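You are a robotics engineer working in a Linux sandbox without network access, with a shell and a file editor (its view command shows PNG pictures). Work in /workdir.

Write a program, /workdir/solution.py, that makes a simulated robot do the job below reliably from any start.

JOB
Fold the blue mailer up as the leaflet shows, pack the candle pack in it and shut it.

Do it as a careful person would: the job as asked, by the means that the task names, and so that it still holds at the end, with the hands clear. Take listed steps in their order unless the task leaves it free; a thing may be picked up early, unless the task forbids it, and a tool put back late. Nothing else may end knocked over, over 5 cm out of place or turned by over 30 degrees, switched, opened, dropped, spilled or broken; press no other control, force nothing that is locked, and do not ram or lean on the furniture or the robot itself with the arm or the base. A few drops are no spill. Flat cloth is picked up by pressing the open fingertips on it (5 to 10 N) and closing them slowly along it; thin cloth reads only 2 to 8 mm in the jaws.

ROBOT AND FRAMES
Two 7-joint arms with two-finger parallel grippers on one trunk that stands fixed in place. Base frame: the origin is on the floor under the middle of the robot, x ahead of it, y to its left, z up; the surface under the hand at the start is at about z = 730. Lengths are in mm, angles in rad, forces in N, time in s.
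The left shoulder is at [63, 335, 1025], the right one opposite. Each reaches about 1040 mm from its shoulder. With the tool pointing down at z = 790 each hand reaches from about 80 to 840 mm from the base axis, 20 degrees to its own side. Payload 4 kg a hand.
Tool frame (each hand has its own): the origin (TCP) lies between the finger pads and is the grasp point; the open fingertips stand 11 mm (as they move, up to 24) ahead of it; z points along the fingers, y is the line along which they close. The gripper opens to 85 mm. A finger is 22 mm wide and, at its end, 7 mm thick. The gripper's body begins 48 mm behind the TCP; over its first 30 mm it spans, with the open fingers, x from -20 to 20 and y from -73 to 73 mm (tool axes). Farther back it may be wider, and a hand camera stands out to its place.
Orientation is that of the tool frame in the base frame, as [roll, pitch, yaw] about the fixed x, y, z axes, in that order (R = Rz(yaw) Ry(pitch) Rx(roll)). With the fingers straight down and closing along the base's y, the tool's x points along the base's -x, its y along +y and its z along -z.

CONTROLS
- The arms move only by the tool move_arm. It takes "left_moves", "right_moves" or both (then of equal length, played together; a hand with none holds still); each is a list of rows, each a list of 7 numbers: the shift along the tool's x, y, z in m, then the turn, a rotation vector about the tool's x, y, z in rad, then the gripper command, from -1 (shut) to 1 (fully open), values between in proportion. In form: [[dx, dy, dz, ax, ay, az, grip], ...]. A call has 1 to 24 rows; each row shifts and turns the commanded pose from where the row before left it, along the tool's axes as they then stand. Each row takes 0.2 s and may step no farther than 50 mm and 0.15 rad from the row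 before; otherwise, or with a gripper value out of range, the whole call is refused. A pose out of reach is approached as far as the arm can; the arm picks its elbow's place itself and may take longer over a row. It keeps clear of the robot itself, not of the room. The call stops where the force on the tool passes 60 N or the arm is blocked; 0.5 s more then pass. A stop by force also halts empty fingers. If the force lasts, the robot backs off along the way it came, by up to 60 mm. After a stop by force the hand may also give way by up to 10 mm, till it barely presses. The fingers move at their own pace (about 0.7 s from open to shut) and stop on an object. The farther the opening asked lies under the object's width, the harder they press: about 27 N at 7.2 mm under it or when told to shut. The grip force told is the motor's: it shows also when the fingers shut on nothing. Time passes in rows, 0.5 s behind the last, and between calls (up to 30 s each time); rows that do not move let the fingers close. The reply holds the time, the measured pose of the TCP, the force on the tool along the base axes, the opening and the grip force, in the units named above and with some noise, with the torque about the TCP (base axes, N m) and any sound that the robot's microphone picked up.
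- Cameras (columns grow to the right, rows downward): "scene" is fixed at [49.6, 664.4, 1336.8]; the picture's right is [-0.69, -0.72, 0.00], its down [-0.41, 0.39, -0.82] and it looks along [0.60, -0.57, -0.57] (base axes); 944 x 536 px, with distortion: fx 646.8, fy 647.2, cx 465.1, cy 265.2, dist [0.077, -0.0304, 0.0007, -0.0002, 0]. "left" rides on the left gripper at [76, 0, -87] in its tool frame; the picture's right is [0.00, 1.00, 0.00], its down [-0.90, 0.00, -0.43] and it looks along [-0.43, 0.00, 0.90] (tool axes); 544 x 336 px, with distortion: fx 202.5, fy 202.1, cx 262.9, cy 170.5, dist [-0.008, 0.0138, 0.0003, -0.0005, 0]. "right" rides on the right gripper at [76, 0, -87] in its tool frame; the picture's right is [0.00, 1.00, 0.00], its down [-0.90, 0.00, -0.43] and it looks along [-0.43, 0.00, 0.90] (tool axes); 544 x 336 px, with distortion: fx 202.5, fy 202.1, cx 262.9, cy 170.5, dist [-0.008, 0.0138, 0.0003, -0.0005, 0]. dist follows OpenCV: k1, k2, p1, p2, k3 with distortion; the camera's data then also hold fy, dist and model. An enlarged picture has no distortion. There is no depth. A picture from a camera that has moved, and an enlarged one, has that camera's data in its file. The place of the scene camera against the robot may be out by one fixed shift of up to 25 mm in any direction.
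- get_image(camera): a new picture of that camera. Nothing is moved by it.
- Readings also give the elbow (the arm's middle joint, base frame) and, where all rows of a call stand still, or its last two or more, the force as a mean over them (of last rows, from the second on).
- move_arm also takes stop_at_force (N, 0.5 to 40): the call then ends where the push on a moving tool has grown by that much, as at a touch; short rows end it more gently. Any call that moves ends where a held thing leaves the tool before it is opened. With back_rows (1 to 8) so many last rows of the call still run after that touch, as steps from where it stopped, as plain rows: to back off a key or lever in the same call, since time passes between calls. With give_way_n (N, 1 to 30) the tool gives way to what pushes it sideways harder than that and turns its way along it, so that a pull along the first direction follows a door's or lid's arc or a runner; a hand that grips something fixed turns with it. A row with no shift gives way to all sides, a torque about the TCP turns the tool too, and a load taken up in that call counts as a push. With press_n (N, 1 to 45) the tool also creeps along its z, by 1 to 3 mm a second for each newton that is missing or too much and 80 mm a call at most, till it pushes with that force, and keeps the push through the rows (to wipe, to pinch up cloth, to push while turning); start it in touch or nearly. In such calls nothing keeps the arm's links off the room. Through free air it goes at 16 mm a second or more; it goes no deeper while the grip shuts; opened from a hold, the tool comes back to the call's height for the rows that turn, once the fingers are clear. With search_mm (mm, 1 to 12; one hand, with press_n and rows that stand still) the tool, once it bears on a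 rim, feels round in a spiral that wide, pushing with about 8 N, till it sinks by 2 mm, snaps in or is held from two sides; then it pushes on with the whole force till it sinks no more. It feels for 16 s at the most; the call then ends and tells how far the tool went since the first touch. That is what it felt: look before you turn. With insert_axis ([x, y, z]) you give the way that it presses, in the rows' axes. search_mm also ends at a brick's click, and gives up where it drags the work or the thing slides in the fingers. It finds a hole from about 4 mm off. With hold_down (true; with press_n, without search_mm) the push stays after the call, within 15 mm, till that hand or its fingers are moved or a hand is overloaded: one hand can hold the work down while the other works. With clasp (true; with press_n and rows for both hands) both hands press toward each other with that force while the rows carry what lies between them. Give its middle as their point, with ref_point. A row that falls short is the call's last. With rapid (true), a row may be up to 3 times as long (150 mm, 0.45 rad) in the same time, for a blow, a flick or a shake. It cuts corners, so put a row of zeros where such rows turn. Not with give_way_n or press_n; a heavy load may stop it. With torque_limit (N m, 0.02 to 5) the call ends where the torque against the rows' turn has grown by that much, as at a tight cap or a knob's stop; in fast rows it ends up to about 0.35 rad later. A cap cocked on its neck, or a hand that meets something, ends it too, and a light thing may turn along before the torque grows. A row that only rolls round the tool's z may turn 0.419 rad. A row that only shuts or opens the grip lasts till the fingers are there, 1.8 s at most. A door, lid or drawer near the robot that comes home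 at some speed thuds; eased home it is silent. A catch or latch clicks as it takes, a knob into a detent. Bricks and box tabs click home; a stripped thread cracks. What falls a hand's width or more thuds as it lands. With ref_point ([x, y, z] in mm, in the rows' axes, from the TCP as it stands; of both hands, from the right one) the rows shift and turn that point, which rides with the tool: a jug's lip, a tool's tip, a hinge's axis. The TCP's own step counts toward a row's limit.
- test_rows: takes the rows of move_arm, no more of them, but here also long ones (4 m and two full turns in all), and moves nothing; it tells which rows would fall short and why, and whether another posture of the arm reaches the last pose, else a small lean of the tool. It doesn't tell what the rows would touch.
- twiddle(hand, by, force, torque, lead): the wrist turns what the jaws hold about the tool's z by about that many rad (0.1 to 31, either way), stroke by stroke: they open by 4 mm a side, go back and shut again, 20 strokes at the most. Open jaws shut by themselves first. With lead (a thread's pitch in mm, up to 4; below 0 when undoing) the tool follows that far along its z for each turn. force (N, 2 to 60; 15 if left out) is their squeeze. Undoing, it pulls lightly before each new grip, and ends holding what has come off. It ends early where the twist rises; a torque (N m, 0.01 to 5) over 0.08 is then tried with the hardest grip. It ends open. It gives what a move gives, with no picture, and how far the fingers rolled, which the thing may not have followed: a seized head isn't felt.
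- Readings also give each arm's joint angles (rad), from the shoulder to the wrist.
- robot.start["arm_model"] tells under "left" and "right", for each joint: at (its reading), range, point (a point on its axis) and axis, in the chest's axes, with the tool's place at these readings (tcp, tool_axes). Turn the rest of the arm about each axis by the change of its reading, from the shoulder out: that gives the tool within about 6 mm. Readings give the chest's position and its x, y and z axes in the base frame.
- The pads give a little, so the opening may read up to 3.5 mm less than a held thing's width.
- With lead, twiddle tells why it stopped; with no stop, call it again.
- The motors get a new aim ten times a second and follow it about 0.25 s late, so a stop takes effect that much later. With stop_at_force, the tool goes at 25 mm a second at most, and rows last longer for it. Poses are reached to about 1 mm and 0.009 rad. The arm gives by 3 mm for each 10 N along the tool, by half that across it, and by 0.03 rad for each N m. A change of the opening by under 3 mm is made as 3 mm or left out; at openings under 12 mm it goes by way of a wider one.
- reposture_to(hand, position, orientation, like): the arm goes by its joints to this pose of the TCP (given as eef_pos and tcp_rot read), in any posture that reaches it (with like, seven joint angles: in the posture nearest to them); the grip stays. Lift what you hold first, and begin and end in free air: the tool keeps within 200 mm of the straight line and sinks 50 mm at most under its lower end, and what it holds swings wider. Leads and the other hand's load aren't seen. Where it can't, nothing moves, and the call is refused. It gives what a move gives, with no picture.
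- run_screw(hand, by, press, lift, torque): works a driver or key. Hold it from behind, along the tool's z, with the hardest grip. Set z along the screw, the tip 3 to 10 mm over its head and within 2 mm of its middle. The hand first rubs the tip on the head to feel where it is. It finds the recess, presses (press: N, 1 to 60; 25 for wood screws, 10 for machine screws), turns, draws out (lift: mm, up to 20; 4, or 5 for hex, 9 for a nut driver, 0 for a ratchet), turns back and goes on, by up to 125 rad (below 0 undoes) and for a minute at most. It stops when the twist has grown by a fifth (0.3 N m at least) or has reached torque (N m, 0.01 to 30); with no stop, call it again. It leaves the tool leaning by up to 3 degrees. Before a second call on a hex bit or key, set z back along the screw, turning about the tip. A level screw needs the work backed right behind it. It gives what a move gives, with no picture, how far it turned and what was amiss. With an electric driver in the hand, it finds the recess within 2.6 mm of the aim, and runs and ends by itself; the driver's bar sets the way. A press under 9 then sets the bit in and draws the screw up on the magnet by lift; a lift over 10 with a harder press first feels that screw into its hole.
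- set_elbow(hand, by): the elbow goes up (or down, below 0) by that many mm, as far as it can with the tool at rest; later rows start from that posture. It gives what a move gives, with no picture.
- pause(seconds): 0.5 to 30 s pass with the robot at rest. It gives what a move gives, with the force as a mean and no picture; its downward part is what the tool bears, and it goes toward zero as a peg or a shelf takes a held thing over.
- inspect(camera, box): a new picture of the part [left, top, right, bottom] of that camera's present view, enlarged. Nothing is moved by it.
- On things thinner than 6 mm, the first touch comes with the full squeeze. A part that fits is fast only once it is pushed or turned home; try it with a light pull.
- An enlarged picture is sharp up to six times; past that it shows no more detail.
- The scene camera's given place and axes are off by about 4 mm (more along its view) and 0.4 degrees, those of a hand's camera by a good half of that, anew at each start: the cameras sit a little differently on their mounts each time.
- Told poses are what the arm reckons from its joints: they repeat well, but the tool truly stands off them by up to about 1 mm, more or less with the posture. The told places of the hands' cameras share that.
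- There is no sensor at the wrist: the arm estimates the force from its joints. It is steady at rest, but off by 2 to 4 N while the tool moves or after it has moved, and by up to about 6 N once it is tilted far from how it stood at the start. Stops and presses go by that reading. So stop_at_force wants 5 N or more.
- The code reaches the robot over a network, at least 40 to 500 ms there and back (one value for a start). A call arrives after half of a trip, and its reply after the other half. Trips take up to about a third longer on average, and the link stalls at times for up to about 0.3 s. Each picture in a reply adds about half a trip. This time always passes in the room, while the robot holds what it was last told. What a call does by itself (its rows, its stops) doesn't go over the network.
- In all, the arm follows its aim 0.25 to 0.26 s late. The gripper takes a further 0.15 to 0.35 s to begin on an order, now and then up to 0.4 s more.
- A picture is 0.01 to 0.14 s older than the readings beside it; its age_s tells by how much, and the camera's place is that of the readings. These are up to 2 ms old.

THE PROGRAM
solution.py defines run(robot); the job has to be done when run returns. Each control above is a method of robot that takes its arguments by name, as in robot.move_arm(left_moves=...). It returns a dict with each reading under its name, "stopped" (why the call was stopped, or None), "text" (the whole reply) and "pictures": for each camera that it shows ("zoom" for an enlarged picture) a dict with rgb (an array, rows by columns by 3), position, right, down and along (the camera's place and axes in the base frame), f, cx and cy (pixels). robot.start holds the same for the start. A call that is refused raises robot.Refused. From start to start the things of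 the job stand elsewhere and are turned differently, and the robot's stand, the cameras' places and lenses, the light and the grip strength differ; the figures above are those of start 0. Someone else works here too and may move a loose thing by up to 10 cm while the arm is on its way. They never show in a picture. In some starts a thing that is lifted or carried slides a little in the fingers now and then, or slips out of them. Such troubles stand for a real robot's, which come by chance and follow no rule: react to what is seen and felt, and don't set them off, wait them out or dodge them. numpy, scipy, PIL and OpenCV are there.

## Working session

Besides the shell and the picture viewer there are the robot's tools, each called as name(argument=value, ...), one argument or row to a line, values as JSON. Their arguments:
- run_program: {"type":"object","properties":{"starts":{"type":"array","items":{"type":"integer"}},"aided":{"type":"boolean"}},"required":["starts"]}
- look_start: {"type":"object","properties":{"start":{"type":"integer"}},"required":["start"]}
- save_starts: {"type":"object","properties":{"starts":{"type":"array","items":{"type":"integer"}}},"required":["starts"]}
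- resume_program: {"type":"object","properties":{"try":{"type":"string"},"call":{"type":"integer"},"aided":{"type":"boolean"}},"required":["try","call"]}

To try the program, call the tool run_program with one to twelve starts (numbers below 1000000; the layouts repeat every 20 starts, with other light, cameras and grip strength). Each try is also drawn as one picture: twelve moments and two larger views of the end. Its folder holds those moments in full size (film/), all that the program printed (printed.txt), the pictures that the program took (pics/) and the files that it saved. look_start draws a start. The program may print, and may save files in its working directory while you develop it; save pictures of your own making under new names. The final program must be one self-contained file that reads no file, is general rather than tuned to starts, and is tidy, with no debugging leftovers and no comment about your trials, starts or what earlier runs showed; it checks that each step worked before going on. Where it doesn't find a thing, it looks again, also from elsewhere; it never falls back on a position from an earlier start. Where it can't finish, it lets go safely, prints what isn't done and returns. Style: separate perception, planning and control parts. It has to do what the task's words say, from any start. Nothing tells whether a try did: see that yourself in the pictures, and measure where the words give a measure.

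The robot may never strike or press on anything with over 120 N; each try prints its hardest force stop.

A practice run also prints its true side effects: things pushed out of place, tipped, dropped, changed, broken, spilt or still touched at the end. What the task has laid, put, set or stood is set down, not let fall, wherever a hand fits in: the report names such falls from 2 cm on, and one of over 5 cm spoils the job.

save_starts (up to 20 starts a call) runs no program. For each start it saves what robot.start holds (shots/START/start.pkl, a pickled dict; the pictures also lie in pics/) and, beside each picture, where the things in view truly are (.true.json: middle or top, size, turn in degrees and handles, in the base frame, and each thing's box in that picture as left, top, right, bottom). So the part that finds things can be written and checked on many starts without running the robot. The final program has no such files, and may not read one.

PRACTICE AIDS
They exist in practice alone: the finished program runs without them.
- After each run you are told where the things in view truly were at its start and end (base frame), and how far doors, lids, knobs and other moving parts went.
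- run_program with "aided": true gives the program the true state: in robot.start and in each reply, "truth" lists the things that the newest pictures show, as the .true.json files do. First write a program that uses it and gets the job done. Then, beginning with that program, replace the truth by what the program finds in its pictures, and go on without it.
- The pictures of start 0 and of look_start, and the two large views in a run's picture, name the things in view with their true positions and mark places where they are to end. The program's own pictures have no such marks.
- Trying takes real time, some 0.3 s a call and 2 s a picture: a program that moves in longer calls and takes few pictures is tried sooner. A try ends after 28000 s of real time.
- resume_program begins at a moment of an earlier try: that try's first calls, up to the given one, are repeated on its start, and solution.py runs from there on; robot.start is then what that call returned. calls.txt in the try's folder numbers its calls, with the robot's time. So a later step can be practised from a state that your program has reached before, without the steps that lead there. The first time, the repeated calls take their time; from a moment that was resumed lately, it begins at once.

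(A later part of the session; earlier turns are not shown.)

run_program(
  starts=[74014,314,356,17,300,321,18,322],
  aided=true,
)

```text
start 74014: the program ran to its end; ended at 49 s after 18 calls; force stops 0; side effects: none; picture: runs/057_start74014/film.png
truly, at the start (base frame, mm): blue mailer middle [345.0, 44.0, 731.0], turned -81.0 degrees; candle pack middle [591.0, -238.0, 748.0], turned -79.0 degrees; blue mailer inside top [349.0, 45.0, 733.0], turned -81.0 degrees; cooker leg middle [545.0, -365.0, 798.0], turned -90.0 degrees; cooker leg middle [500.0, -365.0, 798.0], turned -90.0 degrees; cooker leg middle [455.0, -365.0, 798.0], turned -90.0 degrees; blue mailer left lid wing middle [495.0, 173.0, 731.0], turned to 0.0 degrees (shut 90.0, open 0.0); cooker leg middle [410.0, -365.0, 798.0], turned -90.0 degrees; blue mailer lid middle [510.0, 70.0, 731.0], turned to -0.0 degrees (shut 90.0, open 0.0); blue mailer tuck flap middle [588.0, 82.0, 731.0], turned to -0.0 degrees (shut 90.0, open 0.0); blue mailer left back ear middle [409.0, 173.0, 731.0], turned to 0.0 degrees (shut 90.0, open 0.0); blue mailer back wall middle [429.0, 57.0, 731.0], turned to -0.0 degrees (shut 90.0, open 0.0); blue mailer right lid wing middle [527.0, -33.0, 731.0], turned to 0.0 degrees (shut 90.0, open 0.0); blue mailer left outer wall middle [327.0, 166.0, 731.0], turned to -0.0 degrees (shut 90.0, open 0.0); blue mailer left wall top middle [322.0, 197.0, 731.0], turned to 0.0 degrees (shut 90.0, open 0.0); box leaflet middle [745.0, -58.0, 863.0], turned -90.0 degrees
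truly, at the end (base frame, mm): blue mailer middle [345.0, 44.0, 731.0], turned -81.0 degrees; candle pack middle [591.0, -238.0, 748.0], turned -79.0 degrees; blue mailer inside top [349.0, 45.0, 733.0], turned -81.0 degrees; blue mailer right inner wall middle [374.0, -138.0, 731.0], turned to 0.0 degrees (shut 90.0, open 0.0); blue mailer left inner wall middle [317.0, 227.0, 731.0], turned to 0.0 degrees (shut 90.0, open 0.0); blue mailer right wall top middle [369.0, -108.0, 731.0], turned to 0.0 degrees (shut 90.0, open 0.0); blue mailer left wall top middle [322.0, 197.0, 731.0], turned to 0.0 degrees (shut 90.0, open 0.0); blue mailer right outer wall middle [364.0, -78.0, 731.0], turned to -0.0 degrees (shut 90.0, open 0.0); link bar middle [462.0, 363.0, 748.0], turned -90.0 degrees; slat clip middle [372.0, 453.0, 781.0], turned -90.0 degrees; blue mailer left outer wall middle [327.0, 166.0, 731.0], turned to -0.0 degrees (shut 90.0, open 0.0); blue mailer right front ear middle [282.0, -84.0, 731.0], turned to -0.0 degrees (shut 90.0, open 0.0); blue mailer left back ear middle [409.0, 173.0, 731.0], turned to 0.0 degrees (shut 90.0, open 0.0); link bar middle [462.0, 403.0, 748.0], turned -90.0 degrees; blue mailer right back ear middle [445.0, -59.0, 731.0], turned to 0.0 degrees (shut 90.0, open 0.0); blue mailer left front ear middle [246.0, 147.0, 731.0], turned to -0.0 degrees (shut 90.0, open 0.0)
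truly, parts that move: blue mailer left lid wing turns from 90 (shut) to 0 (open) degrees: 0 at the start, 0 to 0 on the way, 0 at the end; blue mailer lid turns from 90 (shut) to 0 (open) degrees: -0 at the start, -0 to -0 on the way, -0 at the end; blue mailer tuck flap turns from 90 (shut) to 0 (open) degrees: -0 at the start, -0 to -0 on the way, -0 at the end; blue mailer left back ear turns from 90 (shut) to 0 (open) degrees: 0 at the start, 0 to 0 on the way, 0 at the end; blue mailer back wall turns from 90 (shut) to 0 (open) degrees: -0 at the start, -0 to -0 on the way, -0 at the end; blue mailer right lid wing turns from 90 (shut) to 0 (open) degrees: 0 at the start, 0 to 0 on the way, 0 at the end; blue mailer left outer wall turns from 90 (shut) to 0 (open) degrees: -0 at the start, -0 to -0 on the way, -0 at the end; blue mailer left wall top turns from 90 (shut) to 0 (open) degrees: 0 at the start, 0 to 0 on the way, 0 at the end
The mailer is folded, packed and shut.

start 314: the program ran to its end; ended at 48 s after 18 calls; force stops 0; side effects: none; picture: runs/057_start314/film.png
truly, at the start (base frame, mm): blue mailer middle [345.0, 44.0, 731.0], turned -81.0 degrees; candle pack middle [591.0, -238.0, 748.0], turned -79.0 degrees; blue mailer inside top [349.0, 45.0, 733.0], turned -81.0 degrees; blue mailer left lid wing middle [495.0, 173.0, 731.0], turned to 0.0 degrees (shut 90.0, open 0.0); blue mailer lid middle [510.0, 70.0, 731.0], turned to -0.0 degrees (shut 90.0, open 0.0); blue mailer tuck flap middle [588.0, 82.0, 731.0], turned to -0.0 degrees (shut 90.0, open 0.0); blue mailer left back ear middle [409.0, 173.0, 731.0], turned to 0.0 degrees (shut 90.0, open 0.0); blue mailer back wall middle [429.0, 57.0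, 731.0], turned to -0.0 degrees (shut 90.0, open 0.0); cooker leg middle [500.0, -365.0, 798.0], turned -90.0 degrees; cooker leg middle [545.0, -365.0, 798.0], turned -90.0 degrees; cooker leg middle [455.0, -365.0, 798.0], turned -90.0 degrees; blue mailer right lid wing middle [527.0, -33.0, 731.0], turned to 0.0 degrees (shut 90.0, open 0.0); blue mailer left outer wall middle [327.0, 166.0, 731.0], turned to -0.0 degrees (shut 90.0, open 0.0); link bar middle [462.0, 363.0, 748.0], turned -90.0 degrees; cooker leg middle [410.0, -365.0, 798.0], turned -90.0 degrees; blue mailer left wall top middle [322.0, 197.0, 731.0], turned to 0.0 degrees (shut 90.0, open 0.0)
truly, at the end (base frame, mm): blue mailer middle [345.0, 44.0, 731.0], turned -81.0 degrees; candle pack middle [591.0, -238.0, 748.0], turned -79.0 degrees; blue mailer inside top [349.0, 45.0, 733.0], turned -81.0 degrees; blue mailer right inner wall middle [374.0, -138.0, 731.0], turned to 0.0 degrees (shut 90.0, open 0.0); blue mailer left inner wall middle [317.0, 227.0, 731.0], turned to 0.0 degrees (shut 90.0, open 0.0); blue mailer right wall top middle [369.0, -108.0, 731.0], turned to 0.0 degrees (shut 90.0, open 0.0); blue mailer left wall top middle [322.0, 197.0, 731.0], turned to 0.0 degrees (shut 90.0, open 0.0); blue mailer right outer wall middle [364.0, -78.0, 731.0], turned to -0.0 degrees (shut 90.0, open 0.0); cooker leg middle [410.0, -365.0, 798.0], turned -90.0 degrees; link bar middle [462.0, 363.0, 748.0], turned -90.0 degrees; slat clip middle [372.0, 453.0, 781.0], turned -90.0 degrees; blue mailer left outer wall middle [327.0, 166.0, 731.0], turned to -0.0 degrees (shut 90.0, open 0.0); blue mailer left back ear middle [409.0, 173.0, 731.0], turned to 0.0 degrees (shut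 90.0, open 0.0); blue mailer right front ear middle [282.0, -84.0, 731.0], turned to -0.0 degrees (shut 90.0, open 0.0); cooker leg middle [455.0, -365.0, 798.0], turned -90.0 degrees; slat clip middle [432.0, 453.0, 781.0], turned -90.0 degrees
truly, parts that move: blue mailer left lid wing turns from 90 (shut) to 0 (open) degrees: 0 at the start, 0 to 0 on the way, 0 at the end; blue mailer lid turns from 90 (shut) to 0 (open) degrees: -0 at the start, -0 to -0 on the way, -0 at the end; blue mailer tuck flap turns from 90 (shut) to 0 (open) degrees: -0 at the start, -0 to -0 on the way, -0 at the end; blue mailer left back ear turns from 90 (shut) to 0 (open) degrees: 0 at the start, 0 to 0 on the way, 0 at the end; blue mailer back wall turns from 90 (shut) to 0 (open) degrees: -0 at the start, -0 to -0 on the way, -0 at the end; blue mailer right lid wing turns from 90 (shut) to 0 (open) degrees: 0 at the start, 0 to 0 on the way, 0 at the end; blue mailer left outer wall turns from 90 (shut) to 0 (open) degrees: -0 at the start, -0 to -0 on the way, -0 at the end; blue mailer left wall top turns from 90 (shut) to 0 (open) degrees: 0 at the start, 0 to 0 on the way, 0 at the end
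The mailer is folded, packed and shut.

start 356: the program ran to its end; ended at 36 s after 16 calls; force stops 0; side effects: none; picture: runs/057_start356/film.png
truly, at the start (base frame, mm): blue mailer middle [391.0, 165.0, 731.0], turned -96.0 degrees; candle pack middle [570.0, -129.0, 748.0], turned 64.0 degrees; blue mailer inside top [395.0, 164.0, 733.0], turned -96.0 degrees; link bar middle [512.0, 463.0, 748.0], turned -90.0 degrees; slat clip middle [482.0, 553.0, 781.0], turned -90.0 degrees; link bar middle [512.0, 503.0, 748.0], turned -90.0 degrees; blue mailer left inner wall middle [412.0, 348.0, 731.0], turned to 0.0 degrees (shut 90.0, open 0.0); slat clip middle [542.0, 553.0, 781.0], turned -90.0 degrees; slat clip middle [422.0, 553.0, 781.0], turned -90.0 degrees; cooker leg middle [460.0, -265.0, 798.0], turned -90.0 degrees; blue mailer left wall top middle [408.0, 318.0, 731.0], turned to 0.0 degrees (shut 90.0, open 0.0); cooker leg middle [505.0, -265.0, 798.0], turned -90.0 degrees; blue mailer left back ear middle [486.0, 272.0, 731.0], turned to 0.0 degrees (shut 90.0, open 0.0); blue mailer left outer wall middle [405.0, 287.0, 731.0], turned to -0.0 degrees (shut 90.0, open 0.0); cooker leg middle [550.0, -265.0, 798.0], turned -90.0 degrees; blue mailer left lid wing middle [569.0, 250.0, 731.0], turned to 0.0 degrees (shut 90.0, open 0.0)
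truly, at the end (base frame, mm): blue mailer middle [391.0, 165.0, 731.0], turned -96.0 degrees; candle pack middle [570.0, -129.0, 748.0], turned 64.0 degrees; blue mailer inside top [395.0, 164.0, 733.0], turned -96.0 degrees; blue mailer left inner wall middle [412.0, 348.0, 731.0], turned to 0.0 degrees (shut 90.0, open 0.0); blue mailer right inner wall middle [371.0, -19.0, 731.0], turned to 0.0 degrees (shut 90.0, open 0.0); blue mailer left wall top middle [408.0, 318.0, 731.0], turned to 0.0 degrees (shut 90.0, open 0.0); blue mailer right wall top middle [374.0, 11.0, 731.0], turned to 0.0 degrees (shut 90.0, open 0.0); slat clip middle [422.0, 553.0, 781.0], turned -90.0 degrees; blue mailer left outer wall middle [405.0, 287.0, 731.0], turned to -0.0 degrees (shut 90.0, open 0.0); link bar middle [512.0, 463.0, 748.0], turned -90.0 degrees; blue mailer right outer wall middle [377.0, 42.0, 731.0], turned to -0.0 degrees (shut 90.0, open 0.0); cooker leg middle [460.0, -265.0, 798.0], turned -90.0 degrees; blue mailer right back ear middle [460.0, 39.0, 731.0], turned to 0.0 degrees (shut 90.0, open 0.0); blue mailer left front ear middle [322.0, 290.0, 731.0], turned to -0.0 degrees (shut 90.0, open 0.0); slat clip middle [482.0, 553.0, 781.0], turned -90.0 degrees; link bar middle [512.0, 503.0, 748.0], turned -90.0 degrees
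truly, parts that move: blue mailer left inner wall turns from 90 (shut) to 0 (open) degrees: 0 at the start, 0 to 0 on the way, 0 at the end; blue mailer left wall top turns from 90 (shut) to 0 (open) degrees: 0 at the start, 0 to 0 on the way, 0 at the end; blue mailer left back ear turns from 90 (shut) to 0 (open) degrees: 0 at the start, 0 to 0 on the way, 0 at the end; blue mailer left outer wall turns from 90 (shut) to 0 (open) degrees: -0 at the start, -0 to -0 on the way, -0 at the end; blue mailer left lid wing turns from 90 (shut) to 0 (open) degrees: 0 at the start, 0 to 0 on the way, 0 at the end; blue mailer left front ear turns from 90 (shut) to 0 (open) degrees: -0 at the start, -0 to -0 on the way, -0 at the end; blue mailer front wall turns from 90 (shut) to 0 (open) degrees: 0 at the start, 0 to 0 on the way, 0 at the end; blue mailer back wall turns from 90 (shut) to 0 (open) degrees: -0 at the start, -0 to -0 on the way, -0 at the end
The mailer is folded, packed and shut.

start 17: the program ran to its end; ended at 36 s after 16 calls; force stops 0; side effects: none; picture: runs/057_start17/film.png
truly, at the start (base frame, mm): blue mailer middle [427.0, 119.0, 731.0], turned -90.0 degrees; candle pack middle [581.0, -192.0, 748.0], turned 155.0 degrees; blue mailer inside top [431.0, 119.0, 733.0], turned -90.0 degrees; cooker leg middle [595.0, -315.0, 798.0], turned -90.0 degrees; cooker leg middle [550.0, -315.0, 798.0], turned -90.0 degrees; cooker leg middle [505.0, -315.0, 798.0], turned -90.0 degrees; cooker leg middle [460.0, -315.0, 798.0], turned -90.0 degrees; cooker top middle [537.0, -467.0, 744.0], turned -90.0 degrees; wick knob middle [377.0, -355.0, 739.0], turned 90.0 degrees; blue mailer right inner wall middle [425.0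, -66.0, 731.0], turned to 0.0 degrees (shut 90.0, open 0.0); blue mailer left back ear middle [510.0, 236.0, 731.0], turned to 0.0 degrees (shut 90.0, open 0.0); blue mailer right back ear middle [509.0, 1.0, 731.0], turned to 0.0 degrees (shut 90.0, open 0.0); blue mailer left outer wall middle [428.0, 242.0, 731.0], turned to -0.0 degrees (shut 90.0, open 0.0); filler cap middle [377.0, -420.0, 741.0], turned 90.0 degrees; blue mailer left wall top middle [428.0, 273.0, 731.0], turned to 0.0 degrees (shut 90.0, open 0.0); blue mailer right lid wing middle [594.0, 13.0, 731.0], turned to 0.0 degrees (shut 90.0, open 0.0)
truly, at the end (base frame, mm): blue mailer middle [427.0, 119.0, 731.0], turned -90.0 degrees; candle pack middle [581.0, -192.0, 748.0], turned 155.0 degrees; blue mailer inside top [431.0, 119.0, 733.0], turned -90.0 degrees; blue mailer left inner wall middle [428.0, 304.0, 731.0], turned to 0.0 degrees (shut 90.0, open 0.0); link bar middle [512.0, 413.0, 748.0], turned -90.0 degrees; blue mailer right inner wall middle [425.0, -66.0, 731.0], turned to 0.0 degrees (shut 90.0, open 0.0); slat clip middle [422.0, 503.0, 781.0], turned -90.0 degrees; blue mailer right wall top middle [426.0, -35.0, 731.0], turned to 0.0 degrees (shut 90.0, open 0.0); blue mailer left wall top middle [428.0, 273.0, 731.0], turned to 0.0 degrees (shut 90.0, open 0.0); slat clip middle [482.0, 503.0, 781.0], turned -90.0 degrees; link bar middle [512.0, 453.0, 748.0], turned -90.0 degrees; blue mailer right outer wall middle [426.0, -5.0, 731.0], turned to -0.0 degrees (shut 90.0, open 0.0); blue mailer left outer wall middle [428.0, 242.0, 731.0], turned to -0.0 degrees (shut 90.0, open 0.0); slat clip middle [542.0, 503.0, 781.0], turned -90.0 degrees; cooker leg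 middle [460.0, -315.0, 798.0], turned -90.0 degrees; blue mailer right back ear middle [509.0, 1.0, 731.0], turned to 0.0 degrees (shut 90.0, open 0.0)
truly, parts that move: blue mailer right inner wall turns from 90 (shut) to 0 (open) degrees: 0 at the start, 0 to 0 on the way, 0 at the end; blue mailer left back ear turns from 90 (shut) to 0 (open) degrees: 0 at the start, 0 to 0 on the way, 0 at the end; blue mailer right back ear turns from 90 (shut) to 0 (open) degrees: 0 at the start, 0 to 0 on the way, 0 at the end; blue mailer left outer wall turns from 90 (shut) to 0 (open) degrees: -0 at the start, -0 to -0 on the way, -0 at the end; blue mailer left wall top turns from 90 (shut) to 0 (open) degrees: 0 at the start, 0 to 0 on the way, 0 at the end; blue mailer right lid wing turns from 90 (shut) to 0 (open) degrees: 0 at the start, 0 to 0 on the way, 0 at the end; blue mailer left inner wall turns from 90 (shut) to 0 (open) degrees: 0 at the start, 0 to 0 on the way, 0 at the end; blue mailer left front ear turns from 90 (shut) to 0 (open) degrees: -0 at the start, -0 to -0 on the way, -0 at the end
The mailer is folded, packed and shut.

start 300: the program ran to its end; ended at 41 s after 18 calls; force stops 0; side effects: none; picture: runs/057_start300/film.png
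truly, at the start (base frame, mm): blue mailer middle [413.0, 125.0, 731.0], turned -102.0 degrees; candle pack middle [626.0, -89.0, 748.0], turned 69.0 degrees; blue mailer inside top [417.0, 124.0, 733.0], turned -102.0 degrees; cooker leg middle [510.0, -215.0, 798.0], turned -90.0 degrees; cooker leg middle [555.0, -215.0, 798.0], turned -90.0 degrees; blue mailer left front ear middle [357.0, 257.0, 731.0], turned to -0.0 degrees (shut 90.0, open 0.0); blue mailer left outer wall middle [440.0, 245.0, 731.0], turned to -0.0 degrees (shut 90.0, open 0.0); blue mailer left wall top middle [446.0, 275.0, 731.0], turned to 0.0 degrees (shut 90.0, open 0.0); blue mailer left inner wall middle [453.0, 305.0, 731.0], turned to 0.0 degrees (shut 90.0, open 0.0); blue mailer right back ear middle [468.0, -8.0, 731.0], turned to 0.0 degrees (shut 90.0, open 0.0); cooker leg middle [600.0, -215.0, 798.0], turned -90.0 degrees; blue mailer right inner wall middle [373.0, -56.0, 731.0], turned to 0.0 degrees (shut 90.0, open 0.0); blue mailer right wall top middle [380.0, -26.0, 731.0], turned to 0.0 degrees (shut 90.0, open 0.0); blue mailer right outer wall middle [386.0, 4.0, 731.0], turned to -0.0 degrees (shut 90.0, open 0.0); blue mailer front wall middle [331.0, 143.0, 731.0], turned to 0.0 degrees (shut 90.0, open 0.0); blue mailer right lid wing middle [554.0, -14.0, 731.0], turned to 0.0 degrees (shut 90.0, open 0.0)
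truly, at the end (base frame, mm): blue mailer middle [413.0, 125.0, 731.0], turned -102.0 degrees; candle pack middle [626.0, -89.0, 748.0], turned 69.0 degrees; blue mailer inside top [417.0, 124.0, 733.0], turned -102.0 degrees; blue mailer left inner wall middle [453.0, 305.0, 731.0], turned to 0.0 degrees (shut 90.0, open 0.0); blue mailer left wall top middle [446.0, 275.0, 731.0], turned to 0.0 degrees (shut 90.0, open 0.0); blue mailer right inner wall middle [373.0, -56.0, 731.0], turned to 0.0 degrees (shut 90.0, open 0.0); blue mailer left outer wall middle [440.0, 245.0, 731.0], turned to -0.0 degrees (shut 90.0, open 0.0); blue mailer right wall top middle [380.0, -26.0, 731.0], turned to 0.0 degrees (shut 90.0, open 0.0); blue mailer left front ear middle [357.0, 257.0, 731.0], turned to -0.0 degrees (shut 90.0, open 0.0); blue mailer right back ear middle [468.0, -8.0, 731.0], turned to 0.0 degrees (shut 90.0, open 0.0); blue mailer right outer wall middle [386.0, 4.0, 731.0], turned to -0.0 degrees (shut 90.0, open 0.0); wick knob middle [427.0, -255.0, 739.0], turned 90.0 degrees; blue mailer left back ear middle [519.0, 221.0, 731.0], turned to 0.0 degrees (shut 90.0, open 0.0); blue mailer right lid wing middle [554.0, -14.0, 731.0], turned to 0.0 degrees (shut 90.0, open 0.0); cooker leg middle [645.0, -215.0, 798.0], turned -90.0 degrees; blue mailer right front ear middle [307.0, 28.0, 731.0], turned to -0.0 degrees (shut 90.0, open 0.0)
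truly, parts that move: blue mailer left front ear turns from 90 (shut) to 0 (open) degrees: -0 at the start, -0 to -0 on the way, -0 at the end; blue mailer left outer wall turns from 90 (shut) to 0 (open) degrees: -0 at the start, -0 to -0 on the way, -0 at the end; blue mailer left wall top turns from 90 (shut) to 0 (open) degrees: 0 at the start, 0 to 0 on the way, 0 at the end; blue mailer left inner wall turns from 90 (shut) to 0 (open) degrees: 0 at the start, 0 to 0 on the way, 0 at the end; blue mailer right back ear turns from 90 (shut) to 0 (open) degrees: 0 at the start, 0 to 0 on the way, 0 at the end; blue mailer right inner wall turns from 90 (shut) to 0 (open) degrees: 0 at the start, 0 to 0 on the way, 0 at the end; blue mailer right wall top turns from 90 (shut) to 0 (open) degrees: 0 at the start, 0 to 0 on the way, 0 at the end; blue mailer right outer wall turns from 90 (shut) to 0 (open) degrees: -0 at the start, -0 to -0 on the way, -0 at the end
The mailer is folded, packed and shut.

start 321: the program ran to its end; ended at 37 s after 16 calls; force stops 0; side effects: none; picture: runs/057_start321/film.png
truly, at the start (base frame, mm): blue mailer middle [354.0, 77.0, 731.0], turned -82.0 degrees; candle pack middle [544.0, -183.0, 748.0], turned 122.0 degrees; blue mailer inside top [358.0, 77.0, 733.0], turned -82.0 degrees; cooker leg middle [545.0, -315.0, 798.0], turned -90.0 degrees; cooker leg middle [500.0, -315.0, 798.0], turned -90.0 degrees; cooker leg middle [455.0, -315.0, 798.0], turned -90.0 degrees; cooker leg middle [410.0, -315.0, 798.0], turned -90.0 degrees; slat clip middle [372.0, 582.0, 781.0], turned 90.0 degrees; slat clip middle [372.0, 503.0, 781.0], turned -90.0 degrees; slat clip middle [432.0,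 582.0, 781.0], turned 90.0 degrees; slat clip middle [432.0, 503.0, 781.0], turned -90.0 degrees; slat clip middle [492.0, 582.0, 781.0], turned 90.0 degrees; slat clip middle [492.0, 503.0, 781.0], turned -90.0 degrees; cooker top middle [487.0, -467.0, 744.0], turned -90.0 degrees; link bar middle [462.0, 453.0, 748.0], turned -90.0 degrees; louvre handle middle [554.0, 543.0, 776.0], turned 90.0 degrees
truly, at the end (base frame, mm): blue mailer middle [354.0, 77.0, 731.0], turned -82.0 degrees; candle pack middle [544.0, -183.0, 748.0], turned 122.0 degrees; blue mailer inside top [358.0, 77.0, 733.0], turned -82.0 degrees; blue mailer right inner wall middle [379.0, -106.0, 731.0], turned to 0.0 degrees (shut 90.0, open 0.0); cooker leg middle [410.0, -315.0, 798.0], turned -90.0 degrees; blue mailer left inner wall middle [330.0, 260.0, 731.0], turned to 0.0 degrees (shut 90.0, open 0.0); blue mailer right wall top middle [375.0, -76.0, 731.0], turned to 0.0 degrees (shut 90.0, open 0.0); blue mailer left wall top middle [334.0, 230.0, 731.0], turned to 0.0 degrees (shut 90.0, open 0.0); cooker leg middle [455.0, -315.0, 798.0], turned -90.0 degrees; blue mailer right outer wall middle [371.0, -46.0, 731.0], turned to -0.0 degrees (shut 90.0, open 0.0); blue mailer left outer wall middle [338.0, 199.0, 731.0], turned to -0.0 degrees (shut 90.0, open 0.0); link bar middle [462.0, 413.0, 748.0], turned -90.0 degrees; blue mailer left back ear middle [421.0, 204.0, 731.0], turned to 0.0 degrees (shut 90.0, open 0.0); blue mailer right front ear middle [288.0, -50.0, 731.0], turned to -0.0 degrees (shut 90.0, open 0.0); cooker leg middle [500.0, -315.0, 798.0], turned -90.0 degrees; slat clip middle [372.0, 503.0, 781.0], turned -90.0 degrees
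truly, parts that move: blue mailer left inner wall turns from 90 (shut) to 0 (open) degrees: 0 at the start, 0 to 0 on the way, 0 at the end; blue mailer left wall top turns from 90 (shut) to 0 (open) degrees: 0 at the start, 0 to 0 on the way, 0 at the end; blue mailer left outer wall turns from 90 (shut) to 0 (open) degrees: -0 at the start, -0 to -0 on the way, -0 at the end; blue mailer left back ear turns from 90 (shut) to 0 (open) degrees: 0 at the start, 0 to 0 on the way, 0 at the end; blue mailer left front ear turns from 90 (shut) to 0 (open) degrees: -0 at the start, -0 to -0 on the way, -0 at the end; blue mailer left lid wing turns from 90 (shut) to 0 (open) degrees: 0 at the start, 0 to 0 on the way, 0 at the end; blue mailer back wall turns from 90 (shut) to 0 (open) degrees: -0 at the start, -0 to -0 on the way, -0 at the end; blue mailer right inner wall turns from 90 (shut) to 0 (open) degrees: 0 at the start, 0 to 0 on the way, 0 at the end
The mailer is folded, packed and shut.

start 18: the program ran to its end; ended at 33 s after 16 calls; force stops 0; side effects: none; picture: runs/057_start18/film.png
truly, at the start (base frame, mm): blue mailer middle [355.0, 127.0, 731.0], turned -79.0 degrees; candle pack middle [512.0, -118.0, 748.0], turned -110.0 degrees; blue mailer inside top [359.0, 128.0, 733.0], turned -79.0 degrees; slat clip middle [372.0, 632.0, 781.0], turned 90.0 degrees; slat clip middle [432.0, 632.0, 781.0], turned 90.0 degrees; cooker leg middle [500.0, -265.0, 798.0], turned -90.0 degrees; cooker leg middle [545.0, -265.0, 798.0], turned -90.0 degrees; cooker leg middle [455.0, -265.0, 798.0], turned -90.0 degrees; slat clip middle [372.0, 553.0, 781.0], turned -90.0 degrees; slat clip middle [492.0, 632.0, 781.0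], turned 90.0 degrees; cooker leg middle [410.0, -265.0, 798.0], turned -90.0 degrees; slat clip middle [432.0, 553.0, 781.0], turned -90.0 degrees; louvre frame middle [437.0, 825.0, 761.0], turned -90.0 degrees; slat clip middle [492.0, 553.0, 781.0], turned -90.0 degrees; louvre handle middle [554.0, 593.0, 776.0], turned 90.0 degrees; link bar middle [462.0, 503.0, 748.0], turned -90.0 degrees
truly, at the end (base frame, mm): blue mailer middle [355.0, 127.0, 731.0], turned -79.0 degrees; candle pack middle [512.0, -118.0, 748.0], turned -110.0 degrees; blue mailer inside top [359.0, 128.0, 733.0], turned -79.0 degrees; blue mailer right inner wall middle [392.0, -54.0, 731.0], turned to 0.0 degrees (shut 90.0, open 0.0); blue mailer left inner wall middle [318.0, 308.0, 731.0], turned to 0.0 degrees (shut 90.0, open 0.0); blue mailer right wall top middle [386.0, -25.0, 731.0], turned to 0.0 degrees (shut 90.0, open 0.0); blue mailer left wall top middle [324.0, 278.0, 731.0], turned to 0.0 degrees (shut 90.0, open 0.0); cooker leg middle [455.0, -265.0, 798.0], turned -90.0 degrees; blue mailer right outer wall middle [379.0, 6.0, 731.0], turned to -0.0 degrees (shut 90.0, open 0.0); blue mailer left back ear middle [413.0, 258.0, 731.0], turned to 0.0 degrees (shut 90.0, open 0.0); blue mailer left outer wall middle [330.0, 248.0, 731.0], turned to -0.0 degrees (shut 90.0, open 0.0); link bar middle [462.0, 463.0, 748.0], turned -90.0 degrees; blue mailer right front ear middle [297.0, -5.0, 731.0], turned to -0.0 degrees (shut 90.0, open 0.0); slat clip middle [372.0, 553.0, 781.0], turned -90.0 degrees; cooker leg middle [500.0, -265.0, 798.0], turned -90.0 degrees; slat clip middle [432.0, 553.0, 781.0], turned -90.0 degrees
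truly, parts that move: blue mailer left inner wall turns from 90 (shut) to 0 (open) degrees: 0 at the start, 0 to 0 on the way, 0 at the end; blue mailer left wall top turns from 90 (shut) to 0 (open) degrees: 0 at the start, 0 to 0 on the way, 0 at the end; blue mailer left back ear turns from 90 (shut) to 0 (open) degrees: 0 at the start, 0 to 0 on the way, 0 at the end; blue mailer left outer wall turns from 90 (shut) to 0 (open) degrees: -0 at the start, -0 to -0 on the way, -0 at the end; blue mailer left lid wing turns from 90 (shut) to 0 (open) degrees: 0 at the start, 0 to 0 on the way, 0 at the end; blue mailer left front ear turns from 90 (shut) to 0 (open) degrees: -0 at the start, -0 to -0 on the way, -0 at the end; blue mailer back wall turns from 90 (shut) to 0 (open) degrees: -0 at the start, -0 to -0 on the way, -0 at the end; blue mailer lid turns from 90 (shut) to 0 (open) degrees: -0 at the start, -0 to -0 on the way, -0 at the end
The mailer is folded, packed and shut.

start 322: the program ran to its end; ended at 54 s after 18 calls; force stops 0; side effects: none; picture: runs/057_start322/film.png
truly, at the start (base frame, mm): blue mailer middle [374.0, -99.0, 731.0], turned -76.0 degrees; candle pack middle [566.0, -275.0, 748.0], turned 18.0 degrees; blue mailer inside top [378.0, -98.0, 733.0], turned -76.0 degrees; blue mailer left back ear middle [426.0, 35.0, 731.0], turned to 0.0 degrees (shut 90.0, open 0.0); blue mailer left lid wing middle [511.0, 43.0, 731.0], turned to 0.0 degrees (shut 90.0, open 0.0); blue mailer back wall middle [456.0, -79.0, 731.0], turned to -0.0 degrees (shut 90.0, open 0.0); blue mailer lid middle [536.0, -59.0, 731.0], turned to -0.0 degrees (shut 90.0, open 0.0); blue mailer left outer wall middle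 [344.0, 21.0, 731.0], turned to -0.0 degrees (shut 90.0, open 0.0); blue mailer left wall top middle [337.0, 51.0, 731.0], turned to 0.0 degrees (shut 90.0, open 0.0); cooker leg middle [460.0, -365.0, 798.0], turned -90.0 degrees; cooker leg middle [505.0, -365.0, 798.0], turned -90.0 degrees; blue mailer left inner wall middle [329.0, 80.0, 731.0], turned to 0.0 degrees (shut 90.0, open 0.0); cooker leg middle [550.0, -365.0, 798.0], turned -90.0 degrees; blue mailer tuck flap middle [612.0, -40.0, 731.0], turned to -0.0 degrees (shut 90.0, open 0.0); cooker leg middle [595.0, -365.0, 798.0], turned -90.0 degrees; blue mailer left front ear middle [266.0, -5.0, 731.0], turned to -0.0 degrees (shut 90.0, open 0.0)
truly, at the end (base frame, mm): blue mailer middle [374.0, -99.0, 731.0], turned -76.0 degrees; candle pack middle [566.0, -275.0, 748.0], turned 18.0 degrees; blue mailer inside top [378.0, -98.0, 733.0], turned -76.0 degrees; cooker leg middle [460.0, -365.0, 798.0], turned -90.0 degrees; cooker leg middle [505.0, -365.0, 798.0], turned -90.0 degrees; cooker leg middle [550.0, -365.0, 798.0], turned -90.0 degrees; blue mailer right inner wall middle [419.0, -278.0, 731.0], turned to 0.0 degrees (shut 90.0, open 0.0); wick knob middle [377.0, -405.0, 739.0], turned 90.0 degrees; blue mailer left inner wall middle [329.0, 80.0, 731.0], turned to 0.0 degrees (shut 90.0, open 0.0); blue mailer right wall top middle [411.0, -249.0, 731.0], turned to 0.0 degrees (shut 90.0, open 0.0); blue mailer left wall top middle [337.0, 51.0, 731.0], turned to 0.0 degrees (shut 90.0, open 0.0); blue mailer right outer wall middle [404.0, -219.0, 731.0], turned to -0.0 degrees (shut 90.0, open 0.0); blue mailer right front ear middle [322.0, -233.0, 731.0], turned to -0.0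 degrees (shut 90.0, open 0.0); blue mailer left back ear middle [426.0, 35.0, 731.0], turned to 0.0 degrees (shut 90.0, open 0.0); blue mailer left outer wall middle [344.0, 21.0, 731.0], turned to -0.0 degrees (shut 90.0, open 0.0); cooker leg middle [595.0, -365.0, 798.0], turned -90.0 degrees
truly, parts that move: blue mailer left back ear turns from 90 (shut) to 0 (open) degrees: 0 at the start, 0 to 0 on the way, 0 at the end; blue mailer left lid wing turns from 90 (shut) to 0 (open) degrees: 0 at the start, 0 to 0 on the way, 0 at the end; blue mailer back wall turns from 90 (shut) to 0 (open) degrees: -0 at the start, -0 to -0 on the way, -0 at the end; blue mailer lid turns from 90 (shut) to 0 (open) degrees: -0 at the start, -0 to -0 on the way, -0 at the end; blue mailer left outer wall turns from 90 (shut) to 0 (open) degrees: -0 at the start, -0 to -0 on the way, -0 at the end; blue mailer left wall top turns from 90 (shut) to 0 (open) degrees: 0 at the start, 0 to 0 on the way, 0 at the end; blue mailer left inner wall turns from 90 (shut) to 0 (open) degrees: 0 at the start, 0 to 0 on the way, 0 at the end; blue mailer tuck flap turns from 90 (shut) to 0 (open) degrees: -0 at the start, -0 to -0 on the way, -0 at the end
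The mailer is folded, packed and shut.
```

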